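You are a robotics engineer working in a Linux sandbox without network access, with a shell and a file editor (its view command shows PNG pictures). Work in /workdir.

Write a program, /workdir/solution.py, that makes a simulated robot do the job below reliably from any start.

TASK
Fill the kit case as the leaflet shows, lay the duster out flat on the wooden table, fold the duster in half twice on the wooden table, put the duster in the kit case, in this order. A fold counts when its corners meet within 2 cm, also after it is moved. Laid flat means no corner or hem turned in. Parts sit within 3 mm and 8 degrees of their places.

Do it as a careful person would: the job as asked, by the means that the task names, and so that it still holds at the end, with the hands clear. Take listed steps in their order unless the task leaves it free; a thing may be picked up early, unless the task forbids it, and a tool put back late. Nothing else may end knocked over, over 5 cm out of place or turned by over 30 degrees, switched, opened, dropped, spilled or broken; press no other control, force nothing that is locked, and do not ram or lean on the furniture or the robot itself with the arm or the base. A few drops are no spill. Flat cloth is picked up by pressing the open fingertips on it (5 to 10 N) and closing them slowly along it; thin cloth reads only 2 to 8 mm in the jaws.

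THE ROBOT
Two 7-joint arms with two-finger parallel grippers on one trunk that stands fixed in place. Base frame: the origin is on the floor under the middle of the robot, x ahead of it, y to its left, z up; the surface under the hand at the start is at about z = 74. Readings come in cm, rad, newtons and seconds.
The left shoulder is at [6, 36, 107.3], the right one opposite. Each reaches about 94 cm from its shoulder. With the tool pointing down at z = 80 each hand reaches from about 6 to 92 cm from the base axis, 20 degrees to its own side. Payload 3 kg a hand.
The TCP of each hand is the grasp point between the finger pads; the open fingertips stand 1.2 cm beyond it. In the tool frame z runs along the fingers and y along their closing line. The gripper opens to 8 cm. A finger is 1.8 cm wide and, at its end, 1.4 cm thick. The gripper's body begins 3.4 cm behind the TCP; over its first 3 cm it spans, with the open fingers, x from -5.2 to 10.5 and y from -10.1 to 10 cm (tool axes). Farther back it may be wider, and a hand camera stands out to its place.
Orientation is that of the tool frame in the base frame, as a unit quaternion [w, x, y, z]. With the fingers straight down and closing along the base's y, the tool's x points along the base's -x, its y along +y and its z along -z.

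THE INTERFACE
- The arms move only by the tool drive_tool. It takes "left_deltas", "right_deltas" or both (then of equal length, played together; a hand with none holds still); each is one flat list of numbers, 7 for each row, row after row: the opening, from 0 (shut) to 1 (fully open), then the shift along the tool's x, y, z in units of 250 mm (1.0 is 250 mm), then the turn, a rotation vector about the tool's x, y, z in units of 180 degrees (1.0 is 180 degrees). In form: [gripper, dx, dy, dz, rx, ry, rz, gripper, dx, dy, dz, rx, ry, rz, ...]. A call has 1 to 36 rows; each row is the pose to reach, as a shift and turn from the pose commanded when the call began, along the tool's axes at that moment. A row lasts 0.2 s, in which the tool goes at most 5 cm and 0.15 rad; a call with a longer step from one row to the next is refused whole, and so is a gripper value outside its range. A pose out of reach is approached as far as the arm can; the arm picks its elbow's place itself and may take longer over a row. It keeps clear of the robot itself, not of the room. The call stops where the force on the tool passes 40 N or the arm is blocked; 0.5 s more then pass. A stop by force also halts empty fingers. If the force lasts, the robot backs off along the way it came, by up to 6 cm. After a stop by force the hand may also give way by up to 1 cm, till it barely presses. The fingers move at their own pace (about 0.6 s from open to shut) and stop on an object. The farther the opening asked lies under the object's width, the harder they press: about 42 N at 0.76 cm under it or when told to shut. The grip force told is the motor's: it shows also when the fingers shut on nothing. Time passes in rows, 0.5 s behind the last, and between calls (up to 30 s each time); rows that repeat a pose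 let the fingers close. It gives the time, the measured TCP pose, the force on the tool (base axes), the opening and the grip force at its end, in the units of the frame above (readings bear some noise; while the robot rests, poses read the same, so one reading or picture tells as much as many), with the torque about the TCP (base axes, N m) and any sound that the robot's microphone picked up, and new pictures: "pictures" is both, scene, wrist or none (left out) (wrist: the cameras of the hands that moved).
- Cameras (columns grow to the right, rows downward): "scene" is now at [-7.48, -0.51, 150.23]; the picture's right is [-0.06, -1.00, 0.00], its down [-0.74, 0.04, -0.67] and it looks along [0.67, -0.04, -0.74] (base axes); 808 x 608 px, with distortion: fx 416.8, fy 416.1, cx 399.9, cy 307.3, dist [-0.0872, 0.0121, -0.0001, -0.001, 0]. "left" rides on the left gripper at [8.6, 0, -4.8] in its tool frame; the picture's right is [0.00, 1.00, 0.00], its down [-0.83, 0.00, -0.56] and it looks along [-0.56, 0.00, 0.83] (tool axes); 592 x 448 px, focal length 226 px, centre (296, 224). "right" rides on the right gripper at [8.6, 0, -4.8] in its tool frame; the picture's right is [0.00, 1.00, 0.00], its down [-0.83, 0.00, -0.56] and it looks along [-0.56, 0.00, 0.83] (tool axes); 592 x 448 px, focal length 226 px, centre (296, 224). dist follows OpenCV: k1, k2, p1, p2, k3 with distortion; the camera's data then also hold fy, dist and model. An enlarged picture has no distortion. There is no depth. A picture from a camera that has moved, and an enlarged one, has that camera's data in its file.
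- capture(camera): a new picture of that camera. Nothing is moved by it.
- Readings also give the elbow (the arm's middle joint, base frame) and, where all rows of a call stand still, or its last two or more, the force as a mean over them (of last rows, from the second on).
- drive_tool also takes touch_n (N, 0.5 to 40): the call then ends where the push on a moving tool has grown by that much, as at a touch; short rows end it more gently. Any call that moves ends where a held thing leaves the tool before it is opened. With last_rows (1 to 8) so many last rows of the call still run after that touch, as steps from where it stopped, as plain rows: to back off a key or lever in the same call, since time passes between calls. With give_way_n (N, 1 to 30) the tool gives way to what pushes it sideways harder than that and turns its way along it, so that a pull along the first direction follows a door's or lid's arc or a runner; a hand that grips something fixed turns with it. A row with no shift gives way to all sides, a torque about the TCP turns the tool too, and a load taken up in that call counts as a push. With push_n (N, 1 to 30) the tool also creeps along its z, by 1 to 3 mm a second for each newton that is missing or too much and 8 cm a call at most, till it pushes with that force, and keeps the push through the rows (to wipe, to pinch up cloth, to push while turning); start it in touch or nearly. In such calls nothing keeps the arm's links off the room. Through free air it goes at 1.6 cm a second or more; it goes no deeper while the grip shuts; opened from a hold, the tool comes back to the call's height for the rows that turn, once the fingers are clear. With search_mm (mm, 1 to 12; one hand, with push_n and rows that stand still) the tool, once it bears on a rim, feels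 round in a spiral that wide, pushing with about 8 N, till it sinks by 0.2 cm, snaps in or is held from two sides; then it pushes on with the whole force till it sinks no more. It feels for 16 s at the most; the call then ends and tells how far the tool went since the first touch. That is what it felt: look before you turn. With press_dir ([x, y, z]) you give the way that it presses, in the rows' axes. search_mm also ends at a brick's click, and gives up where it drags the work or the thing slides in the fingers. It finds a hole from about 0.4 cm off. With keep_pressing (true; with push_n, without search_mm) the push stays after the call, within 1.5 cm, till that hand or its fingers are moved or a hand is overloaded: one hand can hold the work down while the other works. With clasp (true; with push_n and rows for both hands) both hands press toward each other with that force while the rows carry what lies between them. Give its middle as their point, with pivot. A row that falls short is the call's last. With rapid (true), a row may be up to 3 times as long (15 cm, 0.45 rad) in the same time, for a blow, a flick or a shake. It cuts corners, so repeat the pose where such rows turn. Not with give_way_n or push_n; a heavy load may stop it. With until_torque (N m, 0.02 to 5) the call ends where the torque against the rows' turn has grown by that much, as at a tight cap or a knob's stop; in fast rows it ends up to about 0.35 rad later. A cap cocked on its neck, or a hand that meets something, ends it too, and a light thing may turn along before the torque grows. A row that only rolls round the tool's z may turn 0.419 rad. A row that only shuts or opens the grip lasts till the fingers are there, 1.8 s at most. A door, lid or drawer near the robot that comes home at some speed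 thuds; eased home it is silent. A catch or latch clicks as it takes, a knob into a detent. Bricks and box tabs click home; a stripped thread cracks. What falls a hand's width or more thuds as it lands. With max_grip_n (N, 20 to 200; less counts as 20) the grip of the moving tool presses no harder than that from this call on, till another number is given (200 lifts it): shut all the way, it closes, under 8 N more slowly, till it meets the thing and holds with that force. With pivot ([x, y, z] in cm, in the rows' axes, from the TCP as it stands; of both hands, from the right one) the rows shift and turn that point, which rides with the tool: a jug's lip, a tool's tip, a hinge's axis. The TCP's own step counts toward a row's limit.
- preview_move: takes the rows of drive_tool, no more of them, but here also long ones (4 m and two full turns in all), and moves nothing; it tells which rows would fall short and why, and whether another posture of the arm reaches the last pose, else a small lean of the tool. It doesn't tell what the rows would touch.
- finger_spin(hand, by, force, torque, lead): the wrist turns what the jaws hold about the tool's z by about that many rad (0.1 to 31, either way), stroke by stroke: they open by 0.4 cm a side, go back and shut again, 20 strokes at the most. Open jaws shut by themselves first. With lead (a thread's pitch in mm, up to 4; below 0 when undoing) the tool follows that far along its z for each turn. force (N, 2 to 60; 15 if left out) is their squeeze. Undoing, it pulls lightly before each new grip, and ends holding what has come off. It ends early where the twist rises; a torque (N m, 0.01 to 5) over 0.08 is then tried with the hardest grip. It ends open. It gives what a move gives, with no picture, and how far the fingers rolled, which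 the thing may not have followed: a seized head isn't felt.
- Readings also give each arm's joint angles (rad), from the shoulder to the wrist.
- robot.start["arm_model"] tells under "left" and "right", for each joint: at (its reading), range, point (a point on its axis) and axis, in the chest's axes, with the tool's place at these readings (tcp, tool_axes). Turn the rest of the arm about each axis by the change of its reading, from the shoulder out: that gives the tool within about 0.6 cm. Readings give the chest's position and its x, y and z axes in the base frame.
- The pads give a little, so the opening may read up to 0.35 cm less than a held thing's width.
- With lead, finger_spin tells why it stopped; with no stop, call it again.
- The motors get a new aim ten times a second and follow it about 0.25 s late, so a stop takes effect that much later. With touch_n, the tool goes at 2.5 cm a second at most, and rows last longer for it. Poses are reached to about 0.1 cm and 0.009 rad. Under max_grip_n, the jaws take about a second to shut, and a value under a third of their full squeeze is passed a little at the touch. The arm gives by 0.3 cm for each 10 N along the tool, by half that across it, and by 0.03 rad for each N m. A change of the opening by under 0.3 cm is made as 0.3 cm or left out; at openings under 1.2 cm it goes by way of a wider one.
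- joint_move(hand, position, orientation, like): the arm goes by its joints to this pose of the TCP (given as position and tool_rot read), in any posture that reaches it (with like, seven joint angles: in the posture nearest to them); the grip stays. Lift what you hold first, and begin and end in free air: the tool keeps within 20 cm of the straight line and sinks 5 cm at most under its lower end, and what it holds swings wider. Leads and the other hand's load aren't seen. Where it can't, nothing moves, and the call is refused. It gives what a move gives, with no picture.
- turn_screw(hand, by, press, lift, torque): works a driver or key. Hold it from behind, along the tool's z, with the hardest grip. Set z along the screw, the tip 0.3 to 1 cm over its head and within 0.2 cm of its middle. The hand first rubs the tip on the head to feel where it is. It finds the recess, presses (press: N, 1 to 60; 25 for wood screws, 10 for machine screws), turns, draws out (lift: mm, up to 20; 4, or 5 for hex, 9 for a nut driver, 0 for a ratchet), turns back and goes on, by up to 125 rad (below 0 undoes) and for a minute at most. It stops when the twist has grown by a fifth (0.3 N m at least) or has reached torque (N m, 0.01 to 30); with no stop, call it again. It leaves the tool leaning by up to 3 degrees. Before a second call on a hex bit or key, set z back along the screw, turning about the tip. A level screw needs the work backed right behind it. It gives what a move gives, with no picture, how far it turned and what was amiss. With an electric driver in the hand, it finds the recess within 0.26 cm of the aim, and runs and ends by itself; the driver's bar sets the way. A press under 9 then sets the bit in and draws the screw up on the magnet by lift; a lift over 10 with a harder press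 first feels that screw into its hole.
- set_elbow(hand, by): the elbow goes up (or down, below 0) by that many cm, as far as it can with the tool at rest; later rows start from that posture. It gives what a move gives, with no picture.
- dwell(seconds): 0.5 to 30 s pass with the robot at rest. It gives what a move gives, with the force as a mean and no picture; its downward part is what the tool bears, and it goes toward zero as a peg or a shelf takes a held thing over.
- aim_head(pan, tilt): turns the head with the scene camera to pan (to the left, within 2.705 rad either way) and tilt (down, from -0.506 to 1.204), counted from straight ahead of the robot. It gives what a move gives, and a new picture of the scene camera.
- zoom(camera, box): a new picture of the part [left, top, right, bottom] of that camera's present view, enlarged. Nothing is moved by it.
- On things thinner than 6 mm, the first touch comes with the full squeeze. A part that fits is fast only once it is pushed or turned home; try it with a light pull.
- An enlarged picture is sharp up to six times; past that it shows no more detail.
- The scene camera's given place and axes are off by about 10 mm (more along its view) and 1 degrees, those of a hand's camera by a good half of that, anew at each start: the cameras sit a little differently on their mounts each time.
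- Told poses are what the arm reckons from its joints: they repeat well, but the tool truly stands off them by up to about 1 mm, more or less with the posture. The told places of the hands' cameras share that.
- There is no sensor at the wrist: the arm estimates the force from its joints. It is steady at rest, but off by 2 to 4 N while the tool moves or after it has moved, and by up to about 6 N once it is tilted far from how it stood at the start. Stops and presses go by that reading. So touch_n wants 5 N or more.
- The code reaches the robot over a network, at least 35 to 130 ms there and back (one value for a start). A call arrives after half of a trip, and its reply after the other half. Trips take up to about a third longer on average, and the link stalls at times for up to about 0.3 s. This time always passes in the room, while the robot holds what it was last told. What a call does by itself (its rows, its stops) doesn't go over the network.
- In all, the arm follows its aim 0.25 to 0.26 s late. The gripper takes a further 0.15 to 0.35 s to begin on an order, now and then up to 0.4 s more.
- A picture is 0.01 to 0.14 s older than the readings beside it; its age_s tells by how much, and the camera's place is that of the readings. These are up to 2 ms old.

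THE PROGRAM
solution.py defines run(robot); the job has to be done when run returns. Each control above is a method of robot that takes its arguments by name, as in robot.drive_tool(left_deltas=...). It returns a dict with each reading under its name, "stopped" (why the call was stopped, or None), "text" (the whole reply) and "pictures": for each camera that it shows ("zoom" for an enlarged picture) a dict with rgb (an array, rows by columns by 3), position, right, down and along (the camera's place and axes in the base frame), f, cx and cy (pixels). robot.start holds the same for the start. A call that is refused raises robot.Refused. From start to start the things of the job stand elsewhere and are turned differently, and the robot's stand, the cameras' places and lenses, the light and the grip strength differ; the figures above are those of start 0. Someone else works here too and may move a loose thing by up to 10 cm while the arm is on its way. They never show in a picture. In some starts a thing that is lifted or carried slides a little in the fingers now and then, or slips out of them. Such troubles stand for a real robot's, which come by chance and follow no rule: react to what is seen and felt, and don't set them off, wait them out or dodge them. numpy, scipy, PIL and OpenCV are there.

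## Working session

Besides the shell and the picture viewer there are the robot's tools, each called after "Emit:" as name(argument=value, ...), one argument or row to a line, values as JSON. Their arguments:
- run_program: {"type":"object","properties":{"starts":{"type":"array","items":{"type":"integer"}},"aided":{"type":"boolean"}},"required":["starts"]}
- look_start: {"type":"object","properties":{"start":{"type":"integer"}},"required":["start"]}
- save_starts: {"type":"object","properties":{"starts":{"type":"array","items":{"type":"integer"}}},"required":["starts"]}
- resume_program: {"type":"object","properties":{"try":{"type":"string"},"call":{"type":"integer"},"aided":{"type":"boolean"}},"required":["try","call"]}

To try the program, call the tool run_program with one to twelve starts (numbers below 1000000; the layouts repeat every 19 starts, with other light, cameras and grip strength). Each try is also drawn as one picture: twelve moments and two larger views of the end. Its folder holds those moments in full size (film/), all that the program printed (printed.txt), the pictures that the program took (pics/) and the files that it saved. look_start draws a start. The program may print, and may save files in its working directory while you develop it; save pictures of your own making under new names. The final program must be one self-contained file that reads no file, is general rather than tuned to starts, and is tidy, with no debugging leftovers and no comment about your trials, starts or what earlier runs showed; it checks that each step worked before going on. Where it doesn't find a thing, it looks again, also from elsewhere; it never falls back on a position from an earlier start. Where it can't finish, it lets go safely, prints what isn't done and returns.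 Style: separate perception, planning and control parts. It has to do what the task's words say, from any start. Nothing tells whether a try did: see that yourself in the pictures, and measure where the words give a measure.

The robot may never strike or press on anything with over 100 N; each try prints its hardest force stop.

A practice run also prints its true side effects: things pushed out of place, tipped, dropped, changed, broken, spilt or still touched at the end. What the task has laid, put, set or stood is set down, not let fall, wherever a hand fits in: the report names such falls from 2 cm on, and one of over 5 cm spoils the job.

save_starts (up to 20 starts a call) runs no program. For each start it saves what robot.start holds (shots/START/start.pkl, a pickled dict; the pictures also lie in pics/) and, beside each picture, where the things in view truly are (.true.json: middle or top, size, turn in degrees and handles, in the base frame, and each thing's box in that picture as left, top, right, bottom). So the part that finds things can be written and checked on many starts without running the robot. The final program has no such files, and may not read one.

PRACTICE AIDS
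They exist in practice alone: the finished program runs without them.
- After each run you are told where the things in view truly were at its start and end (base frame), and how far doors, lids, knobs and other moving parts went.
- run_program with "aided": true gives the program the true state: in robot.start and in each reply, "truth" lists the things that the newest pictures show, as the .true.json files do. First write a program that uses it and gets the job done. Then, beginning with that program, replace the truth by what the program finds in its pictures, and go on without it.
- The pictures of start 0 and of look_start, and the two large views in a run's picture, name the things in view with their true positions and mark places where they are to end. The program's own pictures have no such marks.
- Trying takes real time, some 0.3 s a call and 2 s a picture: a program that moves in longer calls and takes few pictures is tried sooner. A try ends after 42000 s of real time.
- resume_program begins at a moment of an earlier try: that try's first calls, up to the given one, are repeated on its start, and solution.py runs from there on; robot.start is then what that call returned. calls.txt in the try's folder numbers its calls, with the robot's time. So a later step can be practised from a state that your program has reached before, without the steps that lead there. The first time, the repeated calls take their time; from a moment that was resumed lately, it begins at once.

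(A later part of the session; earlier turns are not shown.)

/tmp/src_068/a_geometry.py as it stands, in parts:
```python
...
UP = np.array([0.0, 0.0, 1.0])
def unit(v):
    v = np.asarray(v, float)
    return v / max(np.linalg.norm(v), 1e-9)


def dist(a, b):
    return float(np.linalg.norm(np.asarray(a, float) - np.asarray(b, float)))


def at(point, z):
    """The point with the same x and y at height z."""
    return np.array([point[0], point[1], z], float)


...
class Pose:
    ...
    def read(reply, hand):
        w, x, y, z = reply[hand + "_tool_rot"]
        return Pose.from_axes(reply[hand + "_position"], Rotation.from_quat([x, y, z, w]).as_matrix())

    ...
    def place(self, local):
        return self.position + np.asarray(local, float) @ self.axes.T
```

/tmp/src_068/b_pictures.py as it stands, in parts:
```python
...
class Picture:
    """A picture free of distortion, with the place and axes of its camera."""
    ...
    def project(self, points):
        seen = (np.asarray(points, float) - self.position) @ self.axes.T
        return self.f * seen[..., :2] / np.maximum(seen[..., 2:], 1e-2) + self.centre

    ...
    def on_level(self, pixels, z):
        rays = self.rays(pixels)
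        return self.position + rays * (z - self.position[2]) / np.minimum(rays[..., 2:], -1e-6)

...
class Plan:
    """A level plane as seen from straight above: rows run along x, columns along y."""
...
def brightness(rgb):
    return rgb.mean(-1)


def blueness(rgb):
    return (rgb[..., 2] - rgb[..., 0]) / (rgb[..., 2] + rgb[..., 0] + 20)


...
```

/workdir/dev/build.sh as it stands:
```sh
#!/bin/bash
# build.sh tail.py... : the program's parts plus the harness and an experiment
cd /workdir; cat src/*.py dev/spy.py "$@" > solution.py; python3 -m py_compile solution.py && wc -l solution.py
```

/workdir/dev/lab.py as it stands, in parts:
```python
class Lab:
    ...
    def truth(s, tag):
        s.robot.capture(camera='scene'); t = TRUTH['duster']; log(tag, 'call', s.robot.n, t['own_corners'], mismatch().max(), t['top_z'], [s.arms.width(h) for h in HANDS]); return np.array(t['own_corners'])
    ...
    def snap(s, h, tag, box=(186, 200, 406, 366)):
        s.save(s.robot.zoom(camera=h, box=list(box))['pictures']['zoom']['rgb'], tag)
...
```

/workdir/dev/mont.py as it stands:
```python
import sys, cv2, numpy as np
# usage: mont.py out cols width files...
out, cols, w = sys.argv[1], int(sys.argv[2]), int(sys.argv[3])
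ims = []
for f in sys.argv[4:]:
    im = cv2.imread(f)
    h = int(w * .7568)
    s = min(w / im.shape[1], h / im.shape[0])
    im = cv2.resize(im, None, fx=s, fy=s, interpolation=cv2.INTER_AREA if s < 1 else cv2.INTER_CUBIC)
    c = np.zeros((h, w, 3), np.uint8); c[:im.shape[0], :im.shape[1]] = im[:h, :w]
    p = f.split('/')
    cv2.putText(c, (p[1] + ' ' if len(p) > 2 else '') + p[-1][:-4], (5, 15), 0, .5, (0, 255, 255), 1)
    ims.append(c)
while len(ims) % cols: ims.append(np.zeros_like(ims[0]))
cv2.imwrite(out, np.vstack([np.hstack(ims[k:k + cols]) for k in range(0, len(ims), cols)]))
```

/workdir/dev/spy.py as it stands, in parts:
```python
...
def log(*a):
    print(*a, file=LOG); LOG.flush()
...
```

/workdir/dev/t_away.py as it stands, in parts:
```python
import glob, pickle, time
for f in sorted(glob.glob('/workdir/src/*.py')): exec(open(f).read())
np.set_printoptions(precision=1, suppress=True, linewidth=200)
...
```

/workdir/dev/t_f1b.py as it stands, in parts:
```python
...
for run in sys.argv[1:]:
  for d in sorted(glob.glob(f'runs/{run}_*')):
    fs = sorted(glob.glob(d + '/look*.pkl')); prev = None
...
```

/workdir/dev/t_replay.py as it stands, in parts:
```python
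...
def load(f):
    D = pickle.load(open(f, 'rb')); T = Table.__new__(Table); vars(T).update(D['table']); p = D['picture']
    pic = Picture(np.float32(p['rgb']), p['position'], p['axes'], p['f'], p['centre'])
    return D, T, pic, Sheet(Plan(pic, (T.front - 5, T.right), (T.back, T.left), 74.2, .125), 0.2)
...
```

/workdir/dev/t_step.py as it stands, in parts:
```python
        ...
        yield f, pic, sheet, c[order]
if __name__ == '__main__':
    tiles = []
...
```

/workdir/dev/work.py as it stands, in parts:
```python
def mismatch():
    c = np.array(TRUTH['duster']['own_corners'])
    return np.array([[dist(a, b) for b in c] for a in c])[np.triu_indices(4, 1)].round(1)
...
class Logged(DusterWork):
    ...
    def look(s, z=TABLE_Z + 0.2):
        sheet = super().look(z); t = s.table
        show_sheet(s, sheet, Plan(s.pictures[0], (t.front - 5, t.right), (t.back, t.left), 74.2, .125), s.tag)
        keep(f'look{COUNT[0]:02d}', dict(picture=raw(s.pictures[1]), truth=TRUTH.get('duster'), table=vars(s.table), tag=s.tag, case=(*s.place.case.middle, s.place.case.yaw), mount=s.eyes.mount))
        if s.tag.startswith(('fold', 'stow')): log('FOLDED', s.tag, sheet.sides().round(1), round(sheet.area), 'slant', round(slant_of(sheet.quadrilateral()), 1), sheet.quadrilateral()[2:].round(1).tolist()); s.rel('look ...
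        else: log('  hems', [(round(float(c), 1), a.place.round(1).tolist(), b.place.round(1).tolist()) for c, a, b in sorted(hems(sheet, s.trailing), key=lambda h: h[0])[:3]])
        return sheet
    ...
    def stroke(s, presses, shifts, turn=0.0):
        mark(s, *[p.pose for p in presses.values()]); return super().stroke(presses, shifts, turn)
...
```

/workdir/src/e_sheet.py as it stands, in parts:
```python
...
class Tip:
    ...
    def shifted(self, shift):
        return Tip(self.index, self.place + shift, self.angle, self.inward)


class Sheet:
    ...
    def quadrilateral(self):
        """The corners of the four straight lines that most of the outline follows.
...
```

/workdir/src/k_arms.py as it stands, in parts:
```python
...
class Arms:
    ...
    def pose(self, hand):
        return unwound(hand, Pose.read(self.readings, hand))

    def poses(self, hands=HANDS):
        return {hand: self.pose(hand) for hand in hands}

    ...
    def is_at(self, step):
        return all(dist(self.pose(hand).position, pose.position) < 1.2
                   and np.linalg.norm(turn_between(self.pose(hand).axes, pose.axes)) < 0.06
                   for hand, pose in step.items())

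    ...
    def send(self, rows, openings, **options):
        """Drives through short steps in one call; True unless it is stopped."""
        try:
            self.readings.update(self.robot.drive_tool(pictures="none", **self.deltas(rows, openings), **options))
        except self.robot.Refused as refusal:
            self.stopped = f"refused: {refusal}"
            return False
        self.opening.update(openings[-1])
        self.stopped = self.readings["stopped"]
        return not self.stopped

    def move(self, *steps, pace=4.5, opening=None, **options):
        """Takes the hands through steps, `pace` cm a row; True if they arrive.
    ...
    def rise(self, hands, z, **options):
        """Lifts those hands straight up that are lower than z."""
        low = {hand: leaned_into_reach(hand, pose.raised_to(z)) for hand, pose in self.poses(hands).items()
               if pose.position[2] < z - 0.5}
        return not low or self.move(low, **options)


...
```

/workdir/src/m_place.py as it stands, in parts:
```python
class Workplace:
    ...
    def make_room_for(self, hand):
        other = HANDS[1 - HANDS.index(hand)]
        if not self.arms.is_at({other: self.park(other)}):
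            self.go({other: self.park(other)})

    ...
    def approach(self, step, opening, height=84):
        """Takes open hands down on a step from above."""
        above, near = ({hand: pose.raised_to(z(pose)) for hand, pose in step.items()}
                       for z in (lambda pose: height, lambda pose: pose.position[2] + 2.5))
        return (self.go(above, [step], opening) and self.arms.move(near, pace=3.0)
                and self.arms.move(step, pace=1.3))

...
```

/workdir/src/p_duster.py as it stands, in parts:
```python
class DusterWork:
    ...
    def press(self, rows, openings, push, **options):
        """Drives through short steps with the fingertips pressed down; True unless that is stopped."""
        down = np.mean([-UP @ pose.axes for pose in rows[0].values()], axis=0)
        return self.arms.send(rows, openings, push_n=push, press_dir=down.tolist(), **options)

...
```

```bash
cd /workdir; cat > dev/t_corner.py <<'EOF'
import glob, pickle, sys
for f in sorted(glob.glob('/workdir/src/*.py')): exec(open(f).read())
np.set_printoptions(precision=1, suppress=True, linewidth=200)
def pic_of(p): return Picture(np.float32(p['rgb']), p['position'], p['axes'], p['f'], p['centre'])
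def firsts(run):
    for d in sorted(glob.glob(f'runs/{run}_*')):
        last = None
        for f in sorted(glob.glob(d + '/corner*.pkl')):
            D = pickle.load(open(f, 'rb')); n = int(f[-6:-4]); key = D['tag']
            if last != (key, n - 1): yield f, D
            last = (key, n)
if __name__ == '__main__':
    tiles = []
    for f, D in firsts(sys.argv[1]):
        q = D['q']; c = np.array(D['truth']['own_corners'])[D['order']]; sides = np.linalg.norm(q - np.roll(q, 1, 0), axis=1)
        print(f[5:], D['tag'], sides, 'diag', round(dist(q[0], q[2]) - dist(q[1], q[3]), 1), *((c[1] - c[0], c[2] - c[3]) if len(D['pictures']) == 2 else (c[1:] - c[0]).round(1).tolist()))
        for p, k in zip(D['pictures'], (2, 3)):
            pic = pic_of(p); low = q[k] - [1.5, 5.5 if k == 2 else 1.5]; P = Plan(pic, low, low + 7, D['z'] + .1, .03); g = brightness(P.rgb * [0, 1, 2])
            mid = np.median(g[blueness(P.rgb) > 0.25]); im = cv2.cvtColor(np.uint8(np.clip((g / mid - 1) * 300 + 140, 0, 255)), cv2.COLOR_GRAY2BGR)[::-1, ::-1].copy()
            for j, pt in enumerate(c):
                s = pic.on_level(pic.project(pt), D['z'] + .1); cv2.circle(im, (int(im.shape[1] - 1 - (s[1] - low[1]) / .03), int(im.shape[0] - 1 - (s[0] - low[0]) / .03)), 3, [(0, 0, 255), (0, 255, 0), (255, 0, 0), (0, 255, 255)][j], 1)
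            im = im[:230, :230].copy(); cv2.putText(im, f.split('start')[1][:-4].replace('corner', '') + D['tag'], (2, 12), 0, .45, (0, 255, 255)); tiles.append(im)
    tiles = tiles[int(sys.argv[2]) if len(sys.argv) > 2 else 0:][:40]; tiles += [tiles[0] * 0] * (-len(tiles) % 8)
    cv2.imwrite('v/a.png', np.vstack([np.hstack(tiles[k:k + 8]) for k in range(0, len(tiles), 8)]))
EOF
python3 dev/t_corner.py 077; grep -h "^REL flat" runs/077_*/log.txt | cut -c1-130
```

```text
077_start190/corner11.pkl fold2 [16.4 33.  16.6 33.5] diag 0.3 [ 0.  -0.3  0.4] [0.  0.2 0.1]
077_start193/corner21.pkl fold2 [16.6 33.3 16.6 33.6] diag -0.1 [ 0.3 -1.   0.7] [-0.1 -0.2  0.1]
077_start193/corner23.pkl stow [16.9 17.  16.8 16.7] diag -0.9 [-0.2, -0.6, 0.4] [0.1, 1.2, 0.2] [-0.1, 0.5, 0.7]
077_start195/corner15.pkl fold2 [16.6 33.4 16.2 34.8] diag 0.4 [1.5 1.  0. ] [0.7 1.7 0.4]
077_start197/corner19.pkl fold2 [16.1 33.  17.8 34.2] diag 0.3 [3.2 1.3 0. ] [-0.5  1.1  0.2]
077_start197/corner21.pkl stow [16.7 16.6 18.2 16.7] diag -1.9 [3.6, 0.4, 0.0] [0.3, 0.7, 0.1] [0.7, 0.9, 0.4]
077_start197/corner26.pkl stowed [17.4 16.4 15.7 16.5] diag -0.1 [0.4, 2.0, 0.0] [-2.4, 0.7, 1.2] [-2.0, 0.9, 2.6]
077_start198/corner07.pkl fold2 [16.4 33.1 16.3 33.4] diag 0.1 [-0.1  0.2  0.1] [0.1 0.8 0.1]
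077_start198/corner09.pkl stow [16.9 15.1 16.6 16.1] diag -0.8 [0.0, 0.2, 0.1] [0.7, -0.7, 3.2] [-2.1, -5.7, 1.6]
077_start198/corner12.pkl stowed [16.8 15.8 16.3 16.5] diag -0.0 [0.8, 0.2, 0.0] [1.5, -6.5, 1.3] [1.1, -7.2, 1.2]
077_start199/corner08.pkl fold2 [16.5 32.9 16.5 33.6] diag 0.0 [0.2 0.6 0. ] [0.  0.4 0.8]
077_start199/corner10.pkl stow [16.6 16.7 16.7 16.6] diag -0.4 [0.4, 0.4, 0.0] [0.3, 0.4, 0.7] [0.4, 0.3, 1.0]
077_start199/corner13.pkl stowed [16.8 15.8 16.9 16.6] diag -0.4 [0.7, 0.6, 0.0] [0.9, 0.4, 0.5] [0.6, -0.3, 1.2]
077_start203/corner15.pkl fold2 [16.3 33.2 16.5 33.5] diag -0.1 [ 0.3 -0.3  0.2] [0.6 0.9 1.3]
077_start203/corner17.pkl stow [17.  14.7 16.6 17.5] diag 0.6 [0.1, -0.5, 0.2] [0.7, 0.7, 0.0] [0.5, 0.7, 1.0]
077_start203/corner19.pkl stowed [17.1 15.8 16.  17. ] diag 1.7 [0.9, -0.5, 0.6] [1.3, 0.5, 0.5] [1.2, -0.1, 1.6]
077_start205/corner12.pkl fold2 [16.4 33.4 16.6 33.4] diag -0.2 [ 0.  -0.4  0.1] [ 0.  -0.4  0.2]
077_start207/corner08.pkl fold2 [16.6 33.6 15.7 33.7] diag 0.5 [-1.4  0.4  0. ] [-0.1  0.9  0.5]
REL flat [74.  19.1 74.9] [[-32.0, 4.2, -0.7], [-36.8, -28.9, -0.5], [-3.5, -33.0, -0.8]] max 46.9 top 75.3 [7.99, 7.99] call 434
REL flat [75.  24.7 74.1] [[-33.2, -3.4, 0.8], [-30.8, -36.4, 0.0], [2.6, -33.5, 0.0]] max 47.7 top 74.9 [7.97, 7.97] call 539
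REL flat [67.6 21.  75.3] [[-33.0, 1.4, -1.2], [-33.3, -31.9, -1.2], [-0.4, -32.9, -0.2]] max 47.3 top 75.3 [8.0, 7.98] call 442
REL flat [81.9 21.9 75.4] [[-32.4, -0.4, -1.3], [-31.8, -34.0, -1.0], [1.6, -31.8, -1.3]] max 46.6 top 75.4 [8.0, 8.0] call 489
REL flat [66.2 25.7 74.1] [[-33.6, -0.4, 0.0], [-33.2, -32.7, 0.0], [0.2, -33.7, 0.0]] max 47.4 top 74.8 [7.99, 8.01] call 288
REL flat [78.4 21.2 74.1] [[-33.8, 0.5, 0.0], [-32.9, -33.2, 0.4], [0.1, -32.5, 0.6]] max 47.3 top 75.0 [7.98, 7.98] call 308
REL flat [67.4 16.8 74.1] [[-33.2, -0.1, 0.0], [-32.8, -32.8, 1.2], [-0.1, -33.4, 0.1]] max 47.0 top 75.3 [7.94, 8.0] call 431
REL flat [60.2 23.  74.1] [[-33.2, -2.6, 0.0], [-30.2, -36.1, 0.1], [2.2, -33.1, 0.3]] max 47.1 top 74.8 [7.96, 7.99] call 485
REL flat [63.  17.7 74.1] [[-33.3, -0.3, 0.0], [-33.5, -33.5, 0.5], [0.1, -33.6, 0.4]] max 47.4 top 75.2 [7.97, 8.0] call 296
```

View /workdir/v/a.png

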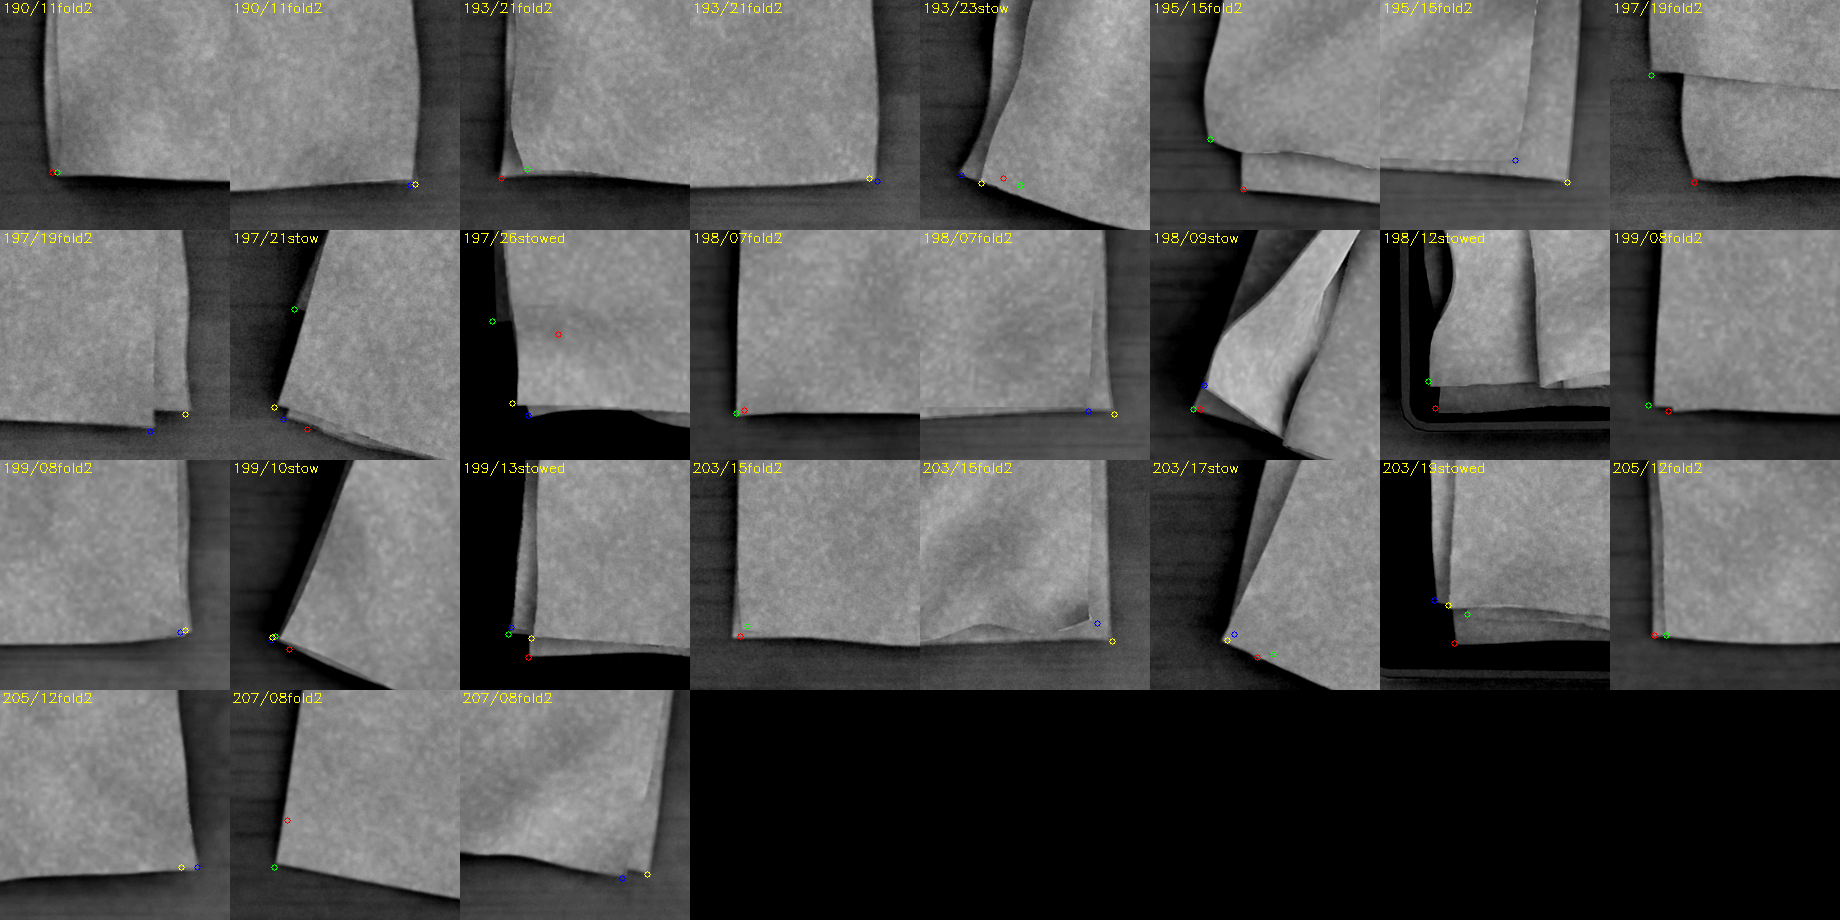

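```bash
cd /workdir; cat dev/c24.py | head -50; grep -hv "^   " runs/062_*/log.txt runs/063_*/log.txt | cut -c1-170 | tail -40
```

```text
SETUP = SETUPS[15]
def experiment(lab, arms):
    work = lab.work; P = lab.planner; F = lab.place.table.front
    path, seq = next_variant([(((9, 28, 0), (9, 22, 0), (3, 17, -8), (-3, 10.5, -15), (-7, 5, -15), (-7.5, 2.7, -15)), 'pat'),
                              (((9, 28, 0), (9, 22, 0), (3, 17, -8), (-3, 10.5, -15), (-7, 5, -15), (-7.5, 2.7, -15)), 'brush')])
    c = lab.truth('START'); K = c[:, :2].mean(0); work.seen_at = K[1] - 8; order = np.argsort(c[:, 2])
    def rel(tag):
        c = lab.truth(tag)[order]; log('   REL', tag, (c - c[0])[1:].round(1).tolist(), mismatch().max()); return c
    rel('START')
    sq = work.slide_to_edge(work.look()); rel('SLID')
    lab.place.make_room_for('right')
    plan = next(filter(work.scoop, P.scoops(sq)), None)
    over, *lay = [P.in_tray(a, u, plan.pitch, r) for a, u, r in path]
    work.carry(plan.lift() + [over], 2.0)
    work.carry(lay, 1.4); lab.snap('right', 'laid', (60, 60, 532, 414))
    arms.play(P.leave(plan)[1:]); K = rel('OPEN').mean(0); lab.snap('right', 'open', (60, 60, 532, 414))
    d = at(heading(-45), 0); H = lambda inside, tip: {'right': leaned_into_reach('right', Pose(at(K + d * inside, TRAY_Z + tip + FINGERTIP), 45, 8))}
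    if seq == 'pat':
        for inside in (2.0, 5.0):
            arms.move(H(inside, 5), opening=0.0); arms.move(H(inside, 1.2), pace=1.0)
            now = arms.poses(['right']); work.press([now] * 5, [{'right': 0.0}] * 5, 5.0); arms.move(H(inside, 5), pace=1.0); rel(f'PAT{inside}'); lab.snap('right', 'pat', (60, 60, 532, 414))
    else:
        for tip in (1.0, 0.7):
            arms.move(H(9, 4), opening=0.0); arms.move(H(9, tip), pace=1.0); arms.move(H(2, tip), pace=1.0); arms.move(H(2, 5), pace=1.0); rel(f'BRUSH{tip}'); lab.snap('right', 'brush', (60, 60, 532, 414))
    c = lab.place.case.place(TRAY_MIDDLE); log('TRAY', c); lab.top('end', c[:2], 'right', spots=[c + [-8, 8, 0]])
VARIANT 0 (((9, 28, 0), (9, 22, 0), (3, 17, -8), (-3, 10.5, -15), (-7, 5, -15), (-7.5, 2.7, -15)), 'pat')
START call 1 [[31.7, 10.3, 74.4], [32.3, 11.1, 74.3], [32.5, 10.6, 74.1], [33.2, 10.9, 75.3]] 1.8 76.2 [7.97, 7.99]
START call 2 [[31.7, 10.3, 74.4], [32.3, 11.1, 74.3], [32.5, 10.6, 74.1], [33.2, 10.9, 75.3]] 1.8 76.2 [7.97, 7.99]
SLID call 22 [[22.2, 10.2, 73.7], [22.9, 11.0, 73.7], [23.4, 10.5, 72.9], [23.7, 10.8, 75.3]] 2.4 76.2 [7.97, 7.99]
OPEN call 38 [[32.8, -25.5, 75.1], [33.0, -24.7, 74.7], [32.8, -25.2, 74.5], [34.6, -24.9, 75.8]] 2.2 76.4 [7.97, 4.02]
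PAT2.0 call 44 [[32.8, -25.5, 75.1], [33.0, -24.7, 74.7], [32.8, -25.2, 74.5], [34.6, -24.9, 75.8]] 2.2 76.4 [7.97, 0.0]
PAT5.0 call 50 [[32.8, -25.5, 75.1], [33.0, -24.7, 74.7], [32.8, -25.2, 74.5], [34.6, -24.9, 75.8]] 2.2 76.4 [7.97, 0.0]
TRAY [ 40.69 -34.    78.  ]
TOP end [[32.8, -25.5, 75.1], [33.0, -24.7, 74.7], [32.8, -25.2, 74.5], [34.6, -24.9, 75.8]] [0.9 0.7 2.  0.6 2.  2.2] 76.4
VARIANT 1 (((9, 28, 0), (9, 22, 0), (3, 17, -8), (-3, 10.5, -15), (-7, 5, -15), (-7.5, 2.7, -15)), 'brush')
START call 1 [[31.7, 10.3, 74.4], [32.3, 11.1, 74.3], [32.5, 10.6, 74.1], [33.2, 10.9, 75.3]] 1.8 76.2 [7.97, 7.99]
START call 2 [[31.7, 10.3, 74.4], [32.3, 11.1, 74.3], [32.5, 10.6, 74.1], [33.2, 10.9, 75.3]] 1.8 76.2 [7.97, 7.99]
SLID call 22 [[22.3, 10.3, 73.8], [23.0, 11.1, 73.7], [23.6, 10.5, 72.9], [23.8, 10.9, 75.3]] 2.4 76.2 [7.97, 7.99]
OPEN call 38 [[33.0, -25.8, 75.3], [33.3, -25.0, 74.7], [33.0, -25.4, 74.5], [34.8, -25.2, 76.0]] 2.4 76.4 [7.97, 4.02]
BRUSH1.0 call 44 [[33.0, -25.8, 75.3], [33.3, -25.0, 74.7], [33.0, -25.4, 74.5], [34.8, -25.2, 75.9]] 2.3 76.4 [7.97, 0.0]
BRUSH0.7 call 50 [[31.1, -24.0, 75.7], [31.5, -23.6, 74.5], [31.2, -23.7, 74.5], [32.5, -23.6, 76.8]] 2.6 76.8 [7.97, 0.0]
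TRAY [ 40.69 -34.    78.  ]
TOP end [[31.1, -24.0, 75.7], [31.5, -23.6, 74.5], [31.2, -23.7, 74.5], [32.5, -23.6, 76.8]] [1.3 1.2 1.8 0.3 2.5 2.6] 76.8
```

```bash
cd /workdir; cat > dev/mk.py <<'EOF'
import glob, pickle, sys, numpy as np
D = pickle.load(open(sorted(glob.glob(f'runs/{sys.argv[1]}/look*.pkl'))[0], 'rb'))
T = {k: np.round(v, 2).tolist() for k, v in D['table'].items() if k in ('front', 'back', 'left', 'right', 'leaflet')}
open('dev/setup_now.py', 'w').write(f"SETUP = {(T, np.round(D['case'], 2).tolist(), {h: np.round(m, 5).tolist() for h, m in D['mount'].items()})}\n")
EOF
python3 dev/mk.py 077_start192; cat dev/setup_now.py; grep -h "^LOOK" runs/077_start192/log.txt | cut -c1-175 | sed -n 8,22p; cat src/d_table.py | sed -n 1,83p
```

```text
SETUP = ({'front': 30.1, 'back': 99.4, 'left': 45.5, 'right': -68.05, 'leaflet': [[70.8, -36.34], [66.41, 5.43]]}, [49.92, -39.02, -0.22], {'left': [-0.05189, -0.19522, 0.26748, -0.00869, -0.0119, 0.00699], 'right': [-0.66117, -0.33783, 0.11777, -0.00605, 0.01275, 0.00019]})
LOOK 8 away t 607.9 call 337 area 1023 short 1.8 ([[61.3, -15.7, 74.2], [60.4, 16.2, 75.2], [27.6, 16.5, 72.5], [30.7, -15.0, 76.2]], 0.93, 76.2)
LOOK 9 smooth t 622.4 call 348 area 1099 short 1.8 ([[65.2, -16.4, 74.1], [64.4, 16.9, 75.0], [30.6, 16.6, 74.4], [33.7, -14.9, 76.2]], 0.98, 76.2)
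LOOK 10 smooth t 644.6 call 365 area 1107 short 1.7 ([[65.0, -16.4, 74.1], [64.2, 16.9, 75.0], [30.5, 16.7, 74.4], [33.6, -15.0, 75.3]], 0.99, 75.3)
LOOK 11 fetch t 658.0 call 378 area 1106 short 1.6 ([[65.0, -16.4, 74.1], [64.2, 16.9, 75.0], [30.5, 16.5, 74.5], [33.6, -15.0, 75.3]], 0.99, 75.3)
LOOK 12 away t 716.8 call 405 area 968 short 2.5 ([[32.3, -14.1, 74.1], [64.1, -14.5, 74.3], [67.4, 16.3, 76.3], [37.7, 17.0, 75.3]], 0.89, 76.4)
LOOK 13 smooth t 739.7 call 422 area 1097 short 1.3 ([[29.2, -13.9, 74.1], [61.9, -15.1, 75.5], [64.6, 17.8, 74.7], [33.1, 17.5, 75.4]], 0.99, 75.5)
LOOK 14 smooth t 762.2 call 439 area 1106 short 1.3 ([[29.6, -14.1, 74.1], [63.0, -15.4, 75.0], [65.0, 17.9, 74.4], [33.3, 17.6, 75.4]], 1.0, 75.4)
LOOK 15 fetch t 779.2 call 453 area 1099 short 1.3 ([[30.3, -14.0, 74.1], [63.0, -15.4, 75.0], [65.0, 17.9, 74.4], [33.4, 17.5, 75.4]], 0.99, 75.4)
LOOK 16 away t 830.0 call 481 area 854 short 4.0 ([[61.0, -19.5, 75.1], [58.3, 12.4, 77.1], [30.2, 13.2, 74.4], [38.7, -16.8, 75.4]], 0.78, 77.2)
LOOK 17 away t 875.9 call 500 area 918 short 3.5 ([[63.1, -15.2, 75.1], [60.9, 16.4, 76.2], [34.8, 18.8, 74.4], [35.2, -13.0, 75.4]], 0.84, 76.2)
LOOK 18 smooth t 897.8 call 517 area 997 short 2.4 ([[62.3, -14.9, 75.1], [59.9, 18.2, 75.3], [32.9, 19.4, 74.3], [33.6, -12.5, 75.3]], 0.9, 75.5)
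LOOK 19 smooth t 920.8 call 534 area 990 short 2.3 ([[59.6, -14.9, 74.9], [61.6, 18.4, 75.4], [34.7, 21.0, 74.3], [33.5, -11.0, 75.3]], 0.9, 75.8)
LOOK 20 away t 986.6 call 562 area 1086 short 1.4 ([[30.9, -17.8, 74.1], [64.2, -18.2, 74.3], [65.2, 14.4, 74.5], [33.8, 14.0, 75.3]], 0.99, 75.3)
LOOK 21 smooth t 1009.0 call 579 area 1110 short 1.4 ([[30.4, -17.8, 74.1], [64.0, -18.5, 74.2], [65.0, 15.0, 74.2], [33.0, 14.1, 75.3]], 1.0, 75.3)
LOOK 22 smooth t 1031.3 call 596 area 1112 short 1.4 ([[30.8, -17.9, 74.1], [64.4, -18.3, 74.2], [65.1, 15.3, 74.1], [33.1, 13.9, 75.3]], 1.0, 75.3)


LEAFLET_WIDTH, LEAFLET_HEIGHT, LEAFLET_DEPTH, LEAFLET_LEAN = 42.0, 26.5, 19.5, 27.0
WOOD = np.float32([160, 125, 85])    # the table's colour, to which pictures are balanced


def hues(rgb):
    """Colour without brightness."""
    return np.log((rgb[..., [0, 2]] + 4) / (rgb[..., [1]] + 4))


def wood_gains(picture):
    """The gains that give the table in this picture its standard colour."""
    rgb = cv2.blur(picture.rgb, (5, 5))[::3, ::3].reshape(-1, 3)
    hue = hues(rgb)
    brown = (hue[:, 0] > 0.1) & (hue[:, 0] < 0.5) & (hue[:, 1] < -0.18) & (hue[:, 1] > -0.8)
    return WOOD / np.median(rgb[brown], axis=0) if brown.sum() > 200 else np.ones(3)


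def is_wood(rgb):
    return np.all(np.abs(hues(rgb) - hues(WOOD)) < [0.11, 0.2], axis=-1) & (brightness(rgb) > 55)


class Table:
    """The edges of the table top, and the foot of the leaflet that stands on it."""

    def __init__(self, pictures):
        plans = [Plan(picture, (10, -100), (130, 80), TABLE_Z, 0.3) for picture in pictures]
        wood = np.any([is_wood(plan.rgb) & plan.seen for plan in plans], axis=0)
        wood = ndimage.binary_opening(wood, iterations=3)
        wood &= largest_patch(ndimage.binary_dilation(wood, iterations=10))
        places = plans[0].places
        rows, columns = (np.flatnonzero(wood.sum(axis) > 40) for axis in (1, 0))
        self.found = len(rows) > 100 and len(columns) > 300
        if not self.found:
            return
        self.front = places[int(np.percentile(wood[:, columns].argmax(0), 60)), 0, 0]
        self.back = places[rows[-1], 0, 0]
        self.left = places[0, columns[-1], 1]
        inside = columns[0] + 5      # the wood goes on into the wall's shade, where only its tint tells it
        tint = np.min([blueness(plan.rgb) * plan.seen for plan in plans], axis=0)[wood[:, inside], :inside]
        wall = np.percentile(tint, 35, axis=0) > 0.65 * blueness(WOOD)
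        self.right = places[0, np.flatnonzero(wall).max(initial=0), 1] + plans[0].cell / 2
        paper = sum(plan.seen * (brightness(plan.rgb) > 135) * (np.abs(hues(plan.rgb)[..., 1]) < 0.17)
                    for plan in plans) / np.maximum(sum(plan.seen * 1.0 for plan in plans), 1)
        self.leaflet, match = self.match_leaflet(plans[0], paper * self.holds(places, 1.0))
        self.found = match > 0.3

    def holds(self, points, margin=0.0):
        low, high = np.array([self.front, self.right]), np.array([self.back, self.left])
        return np.all((points[..., :2] > low + margin) & (points[..., :2] < high - margin), axis=-1)

    @staticmethod
    def match_leaflet(plan, paper):
        """The right and left end of the straight edge at which the paper begins, and the match."""
        best = (0.0, None)
        x, y = np.meshgrid(*[np.arange(-24, 24.1, plan.cell)] * 2, indexing="ij")
        for slant in np.arange(-30, 31, 1.5):
            back = heading(slant)
            behind, along = x * back[0] + y * back[1], np.abs(y * back[0] - x * back[1])
            strip = (behind > 0) & (behind < 2) & (along < LEAFLET_WIDTH / 2)
            before = (behind < 0) & (behind > -2) & (along < LEAFLET_WIDTH / 2)
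            kernel = np.float32(strip / strip.sum() - before / before.sum())
            scores = cv2.filter2D(np.float32(paper), -1, kernel, borderType=cv2.BORDER_CONSTANT)
            if scores.max() > best[0]:
                middle = plan.places[np.unravel_index(scores.argmax(), scores.shape)] - 0.5 * back
                best = (scores.max(), middle + np.outer([-0.5, 0.5], perp(back)) * LEAFLET_WIDTH)
        return best[1], best[0]

    def hidden(self, eye, places, z):
        """Whether the leaflet, or the table under it, is what is seen from `eye` toward places at height z."""
        right, left = self.leaflet
        back = -perp(unit(left - right))
        corners = [at(end + back * depth, TABLE_Z + up) for end in (right, left) for depth, up in (
            (0, 0), (LEAFLET_DEPTH, 0), (LEAFLET_HEIGHT * np.tan(np.radians(LEAFLET_LEAN)), LEAFLET_HEIGHT))]
        shadow = [(eye + (corner - eye) * (eye[2] - z) / max(eye[2] - corner[2], 1.0))[:2] for corner in corners]
        faces = spatial.ConvexHull(shadow).equations
        return np.all(places @ faces[:, :2].T + faces[:, 2] < 0, axis=-1)

    def clear_to(self, right, left):
        """How far back the table is bare of the leaflet between these two values of y."""
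        foot = np.linspace(*self.leaflet, 43)
        return min([self.back, *foot[(foot[:, 1] > right) & (foot[:, 1] < left), 0]])
```

```bash
cd /workdir; cat > dev/c30.py <<'EOF'
def experiment(lab, arms):
    work = Logged(lab.place); P = work.planner; work.seen_at = 0
    sheet = work.look(); q = sheet.quadrilateral(); c = lab.truth('START')
    for k in np.argsort(-c[:, 2])[:2]:
        j = np.linalg.norm(q - c[k, :2], axis=1).argmin(); out = unit(q[j] - q.mean(0)); hand = 'left' if j in (1, 2) else 'right'
        lab.place.make_room_for(hand)
        shift = at(out * 6, 0); press = P.stroke(hand, q[j] - out * 5, shift); log('CORNER', k, j, hand, press.pose.angles)
        lab.place.approach({hand: press.pose.shifted(UP * 0.25)}, 0.0, 81); lab.snap(hand, 'before')
        arms.move({hand: press.pose.shifted(UP * 0.25 + shift * 0.8)}, pace=0.7); lab.snap(hand, 'on'); lab.truth('ON')
        arms.move({hand: press.pose.shifted(UP * 0.25 + shift * 1.3)}, pace=0.7); arms.rise([hand], 79, pace=1.5); lab.snap(hand, 'swept'); c = lab.truth('SWEPT')
        tip = press.pose.shifted(at(c[k, :2] - (q[j] - out * 5), 0.15))
        arms.move({hand: tip.shifted(UP * 3)}); arms.move({hand: tip}, pace=1.0); now = arms.poses([hand]); work.press([now] * 6, [{hand: 0.0}] * 6, 10.0); lab.truth('DOWN')
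        arms.rise([hand], 79, pace=1.5); lab.snap(hand, 'pressed'); c = lab.truth('PRESSED')
EOF
dev/build.sh dev/setup_now.py dev/lab.py dev/work.py dev/c30.py; cat dev/rel.sh
```

```text
2764 solution.py
#!/bin/bash
# log lines and montage of the newest n runs: rel.sh n cols width
cd /workdir; ds=$(ls -d runs/* | tail -${1:-1}); for d in $ds; do echo $d; grep -vE "^   #| call [0-9]+ \[\[|^LOOK|  hems" $d/log.txt | cut -c1-190; grep -E "^   #.*(STOP|short)" $d/log.txt | cut -c1-260 | head -5; done; python3 dev/mont.py v/a.png ${2:-6} ${3:-260} $(for d in $ds; do ls $d/top_*.jpg; done)
```

Emit:
resume_program(
  try="077_start192",
  call=365,
  aided=true,
)

```text
start 192: the program ran to its end; ended at 684 s after 48 calls; force stops 2, the hardest at 58 N; side effects: none; picture: runs/078_start192/film.png
truly, at the start (base frame, cm): contact fluid bottle middle [45.0, -57.0, 78.3], turned -132.0 degrees; swab tube middle [70.4, -60.9, 78.3], turned -67.0 degrees; polish tin middle [76.8, -51.9, 76.8], turned -117.0 degrees; dust brush middle [58.1, -61.4, 77.8], turned -55.0 degrees; cleaning cartridge middle [45.8, -64.0, 77.3], turned -150.0 degrees; duster middle [53.9, 13.9, 76.3], its own corners [[52.9, 7.3, 74.1], [42.3, 11.8, 74.1], [56.3, 11.0, 80.0], [65.8, 10.7, 74.1]], 21% lying open; wooden table top [65.0, -11.5, 74.0], turned 90.0 degrees; kit case top [45.7, -39.0, 74.4], turned 90.0 degrees; leaflet middle [78.6, -15.1, 87.3], turned -84.0 degrees; kit case middle [50.0, -39.0, 76.0], turned -90.0 degrees
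truly, at the end (base frame, cm): contact fluid bottle middle [61.3, -30.9, 79.7], turned -72.0 degrees; swab tube middle [61.3, -35.1, 79.7], turned 112.0 degrees; polish tin middle [61.3, -39.4, 78.2], turned -57.0 degrees; dust brush middle [61.2, -43.7, 79.2], turned 96.0 degrees; cleaning cartridge middle [61.2, -47.5, 78.7], turned 1.0 degrees; duster middle [47.7, 0.1, 74.1], its own corners [[65.0, -16.4, 74.1], [64.3, 16.9, 74.9], [30.5, 16.7, 74.4], [33.0, -15.4, 75.4]], 100% lying open; wooden table top [65.0, -11.5, 74.0], turned 90.0 degrees; kit case top [45.7, -39.0, 74.4], turned 89.0 degrees; leaflet middle [78.6, -15.1, 87.3], turned -84.0 degrees; grey supply plug middle [61.0, 53.9, 74.6], turned -180.0 degrees; grey supply plug middle [51.0, 55.9, 74.6], turned -180.0 degrees
```

```bash
cd /workdir; grep -vE "^  hems|^LOOK" runs/078_start192/log.txt | sed "s/'press_dir.*]} /} /" | cut -c1-200; python3 dev/mont.py v/a.png 5 330 $(ls runs/078_start192/top_*.jpg)
```

```text
   #2 t=645.9 r1  l [ 45.07  -0.06 115.92] a=[ 0 20  0] F=[ 0  0 -1] w=8.01 e=2 | r [ 34.11 -41.98 110.03] a=[0 0 0] F=[ 1 -2  0] w=8.01 e=0 
START call 5 [[65.0, -16.4, 74.1], [64.2, 16.9, 75.0], [30.5, 16.7, 74.4], [33.6, -15.0, 75.3]] 47.8 75.3 [8.01, 8.01]
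   #7 t=649.6 r10  l [ 33.87  41.97 111.93] a=[0 0 0] F=[1 0 1] w=8.01 e=-3 
CORNER 3 3 right [ 0. 16.  0.]
   #9 t=652.4 r10  r [ 35.54 -13.02  81.03] a=[ 0 16  0] F=[ 0 -3  0] w=0.0 e=-3 
   #10 t=653.1 r1  r [ 35.37 -13.13  78.25] a=[ 0 16  0] F=[-1 -2  0] w=0.0 e=-4 
   #11 t=654.1 r2  r [ 35.29 -13.17  75.84] a=[ 0 16  0] F=[ 0 -2  0] w=0.0 e=-4 
   #13 t=656.2 r7  r [ 32.01 -16.54  75.79] a=[ 0 16  0] F=[ 1 -3  0] w=0.0 e=-4 
ON call 15 [[65.0, -16.4, 74.1], [64.2, 16.9, 75.0], [30.5, 16.7, 74.4], [31.5, -16.8, 74.5]] 47.8 75.0 [8.01, 0.0]
   #16 t=658.0 r5  r [ 29.97 -18.65  75.81] a=[ 0 16  0] F=[ 0 -2  0] w=0.0 e=-4 
   #17 t=659.2 r3  r [ 29.99 -18.68  79.  ] a=[ 0 16  0] F=[ 0 -2  0] w=0.0 e=-2 
SWEPT call 19 [[65.0, -16.4, 74.1], [64.2, 16.9, 75.0], [30.5, 16.7, 74.4], [32.7, -15.7, 76.0]] 47.8 76.0 [8.01, 0.0]
   #20 t=660.2 r1  r [ 33.01 -15.68  78.78] a=[ 0 16  0] F=[ 1 -4  0] w=0.0 e=-3 
   #21 t=661.6 r4  r [ 33.04 -15.71  75.66] a=[ 0 16  0] F=[ 1 -1  1] w=0.0 e=-4 
   #22 t=663.0 r6 {'push_n': 10.0, } r [ 33.16 -15.7   75.66] a=[ 0 16  0] F=[ 2 -2  2] w=0.0 e=-4 STOP in row 4 (right hand): the force on the tool passed its limit at 58 N (the readings are from aft
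DOWN call 23 [[65.0, -16.4, 74.1], [64.2, 16.9, 75.0], [30.5, 16.7, 74.4], [32.8, -15.6, 74.3]] 47.8 75.0 [8.01, 0.0]
   #24 t=664.3 r3  r [ 33.1  -15.7   78.86] a=[ 0 16  0] F=[ 1 -1 -1] w=0.0 e=-3 
PRESSED call 26 [[65.0, -16.4, 74.1], [64.2, 16.9, 75.0], [30.5, 16.7, 74.4], [33.0, -15.4, 75.4]] 47.8 75.4 [8.01, 0.0]
   #27 t=665.7 r3  r [ 33.15 -15.72  88.  ] a=[ 0 16  0] F=[ 1 -2  0] w=0.0 e=3 
   #29 t=668.4 r10  r [ 28.02 -51.94 114.04] a=[0 0 0] F=[ 0 -2 -1] w=0.0 e=-7 
CORNER 1 1 left [0. 0. 0.]
   #31 t=671.5 r12  l [60.44 13.54 81.07] a=[0 0 0] F=[0 0 2] w=0.0 e=6 
   #32 t=672.3 r1  l [60.51 13.51 78.09] a=[0 0 0] F=[1 0 2] w=0.0 e=7 
   #33 t=673.3 r2  l [60.48 13.53 75.54] a=[0 0 0] F=[1 1 1] w=0.0 e=7 
   #35 t=675.4 r7  l [63.8  17.09 75.62] a=[0 0 0] F=[0 0 0] w=0.0 e=7 
ON call 37 [[65.0, -16.4, 74.1], [64.2, 17.1, 74.2], [30.5, 16.7, 74.4], [33.0, -15.4, 75.4]] 47.8 75.4 [0.0, 0.0]
   #38 t=677.2 r5  l [65.83 19.13 75.55] a=[0 0 0] F=[0 0 0] w=0.0 e=7 
   #39 t=678.4 r3  l [65.85 19.1  79.06] a=[0 0 0] F=[1 0 1] w=0.0 e=7 
SWEPT call 41 [[65.0, -16.4, 74.1], [64.2, 16.9, 75.0], [30.5, 16.7, 74.4], [33.0, -15.4, 75.4]] 47.8 75.4 [0.0, 0.0]
   #42 t=679.4 r1  l [64.2  16.93 78.49] a=[0 0 0] F=[0 1 0] w=0.0 e=7 
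   #43 t=680.6 r3  l [64.2  16.79 75.48] a=[0 0 0] F=[ 0 -1  0] w=0.0 e=7 
   #44 t=682.4 r6 {'push_n': 10.0, } l [64.33 16.81 75.35] a=[0 0 0] F=[-2  0 10] w=0.0 e=7 
DOWN call 45 [[65.0, -16.4, 74.1], [64.3, 17.1, 74.0], [30.5, 16.7, 74.4], [33.0, -15.4, 75.4]] 47.8 75.4 [0.0, 0.0]
   #46 t=683.8 r3  l [64.15 16.91 78.51] a=[0 0 0] F=[-1 -1  1] w=0.0 e=6 
PRESSED call 48 [[65.0, -16.4, 74.1], [64.3, 16.9, 74.9], [30.5, 16.7, 74.4], [33.0, -15.4, 75.4]] 47.8 75.4 [0.0, 0.0]
```

View /workdir/v/a.png

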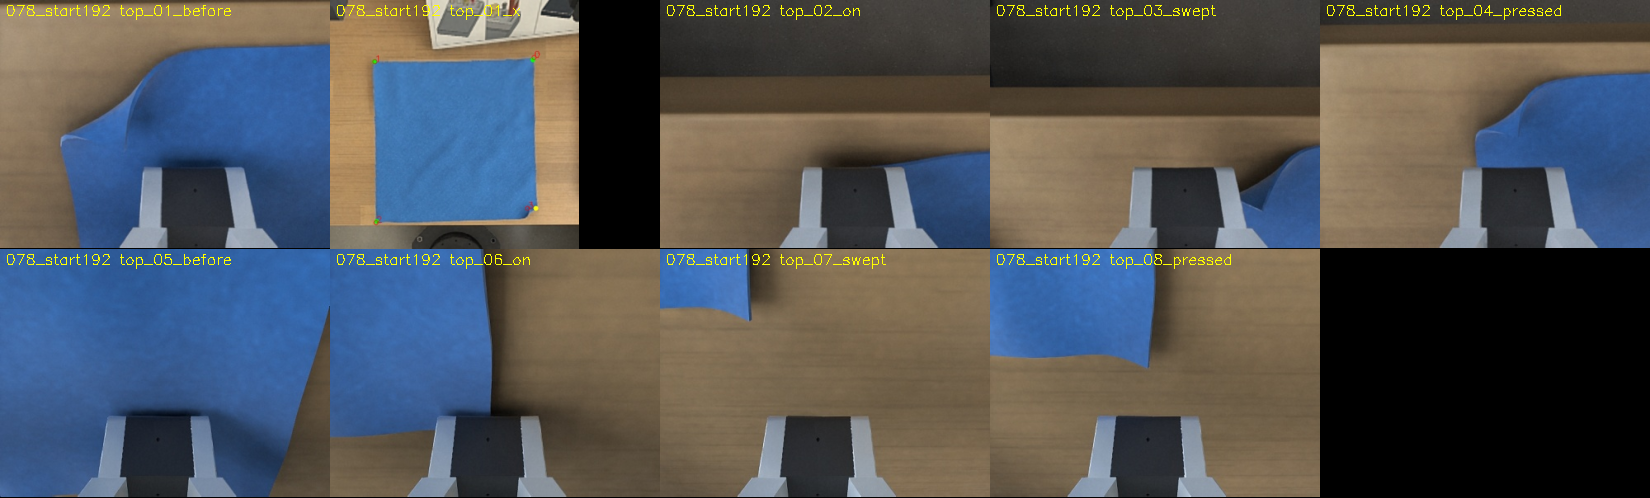

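```bash
cd /workdir
cat > dev/c31.py <<'EOF'
def experiment(lab, arms):
    work = Logged(lab.place); P = work.planner; work.seen_at = 0
    sheet = work.look(); q = sheet.quadrilateral(); c = lab.truth('START')
    for k in np.argsort(-c[:, 2])[:2]:
        j = np.linalg.norm(q - c[k, :2], axis=1).argmin(); out = unit(q[j] - q.mean(0)); hand = 'left' if j in (1, 2) else 'right'
        lab.place.make_room_for(hand)
        site = q[j] - out * 1.3; press = P.stroke(hand, site, at(-out * 4, 0)); log('CORNER', k, j, hand, press.pose.angles)
        for hold in (1, 10):
            lab.place.approach({hand: press.pose.shifted(at(-out * 4, 0.2))}, 0.0, 79)
            arms.move({hand: press.pose.shifted(UP * 0.15)}, pace=0.7)
            now = arms.poses([hand]); work.press([now] * 5, [{hand: 0.0}] * 5, 7.0); lab.robot.dwell(seconds=hold); lab.truth(f'DOWN {hold}')
            arms.rise([hand], 79, pace=1.5); c = lab.truth('UP'); lab.snap(hand, f'up{hold}')
EOF
dev/build.sh dev/setup_now.py dev/lab.py dev/work.py dev/c31.py
```

```text
2763 solution.py
```

Emit:
resume_program(
  try="077_start192",
  call=365,
  aided=true,
)

```text
start 192: the program ran to its end; ended at 713 s after 54 calls; force stops 2, the hardest at 51 N; side effects: none; picture: runs/079_start192/film.png
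truly, at the start (base frame, cm): contact fluid bottle middle [45.0, -57.0, 78.3], turned -132.0 degrees; swab tube middle [70.4, -60.9, 78.3], turned -67.0 degrees; polish tin middle [76.8, -51.9, 76.8], turned -117.0 degrees; dust brush middle [58.1, -61.4, 77.8], turned -55.0 degrees; cleaning cartridge middle [45.8, -64.0, 77.3], turned -150.0 degrees; duster middle [53.9, 13.9, 76.3], its own corners [[52.9, 7.3, 74.1], [42.3, 11.8, 74.1], [56.3, 11.0, 80.0], [65.8, 10.7, 74.1]], 21% lying open; wooden table top [65.0, -11.5, 74.0], turned 90.0 degrees; kit case top [45.7, -39.0, 74.4], turned 90.0 degrees; leaflet middle [78.6, -15.1, 87.3], turned -84.0 degrees; kit case middle [50.0, -39.0, 76.0], turned -90.0 degrees
truly, at the end (base frame, cm): contact fluid bottle middle [61.3, -30.9, 79.7], turned -72.0 degrees; swab tube middle [61.3, -35.1, 79.7], turned 112.0 degrees; polish tin middle [61.3, -39.4, 78.2], turned -57.0 degrees; dust brush middle [61.2, -43.7, 79.2], turned 96.0 degrees; cleaning cartridge middle [61.2, -47.5, 78.7], turned 1.0 degrees; duster middle [48.0, 0.5, 74.1], its own corners [[65.3, -16.0, 74.1], [64.5, 17.4, 74.9], [30.7, 16.9, 74.5], [33.0, -15.5, 76.0]], 99% lying open; wooden table top [65.0, -11.5, 74.0], turned 90.0 degrees; kit case top [45.7, -39.0, 74.4], turned 89.0 degrees; leaflet middle [78.6, -15.1, 87.3], turned -84.0 degrees; grey supply plug middle [61.0, 53.9, 74.6], turned -180.0 degrees; grey supply plug middle [51.0, 55.9, 74.6], turned -180.0 degrees
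```

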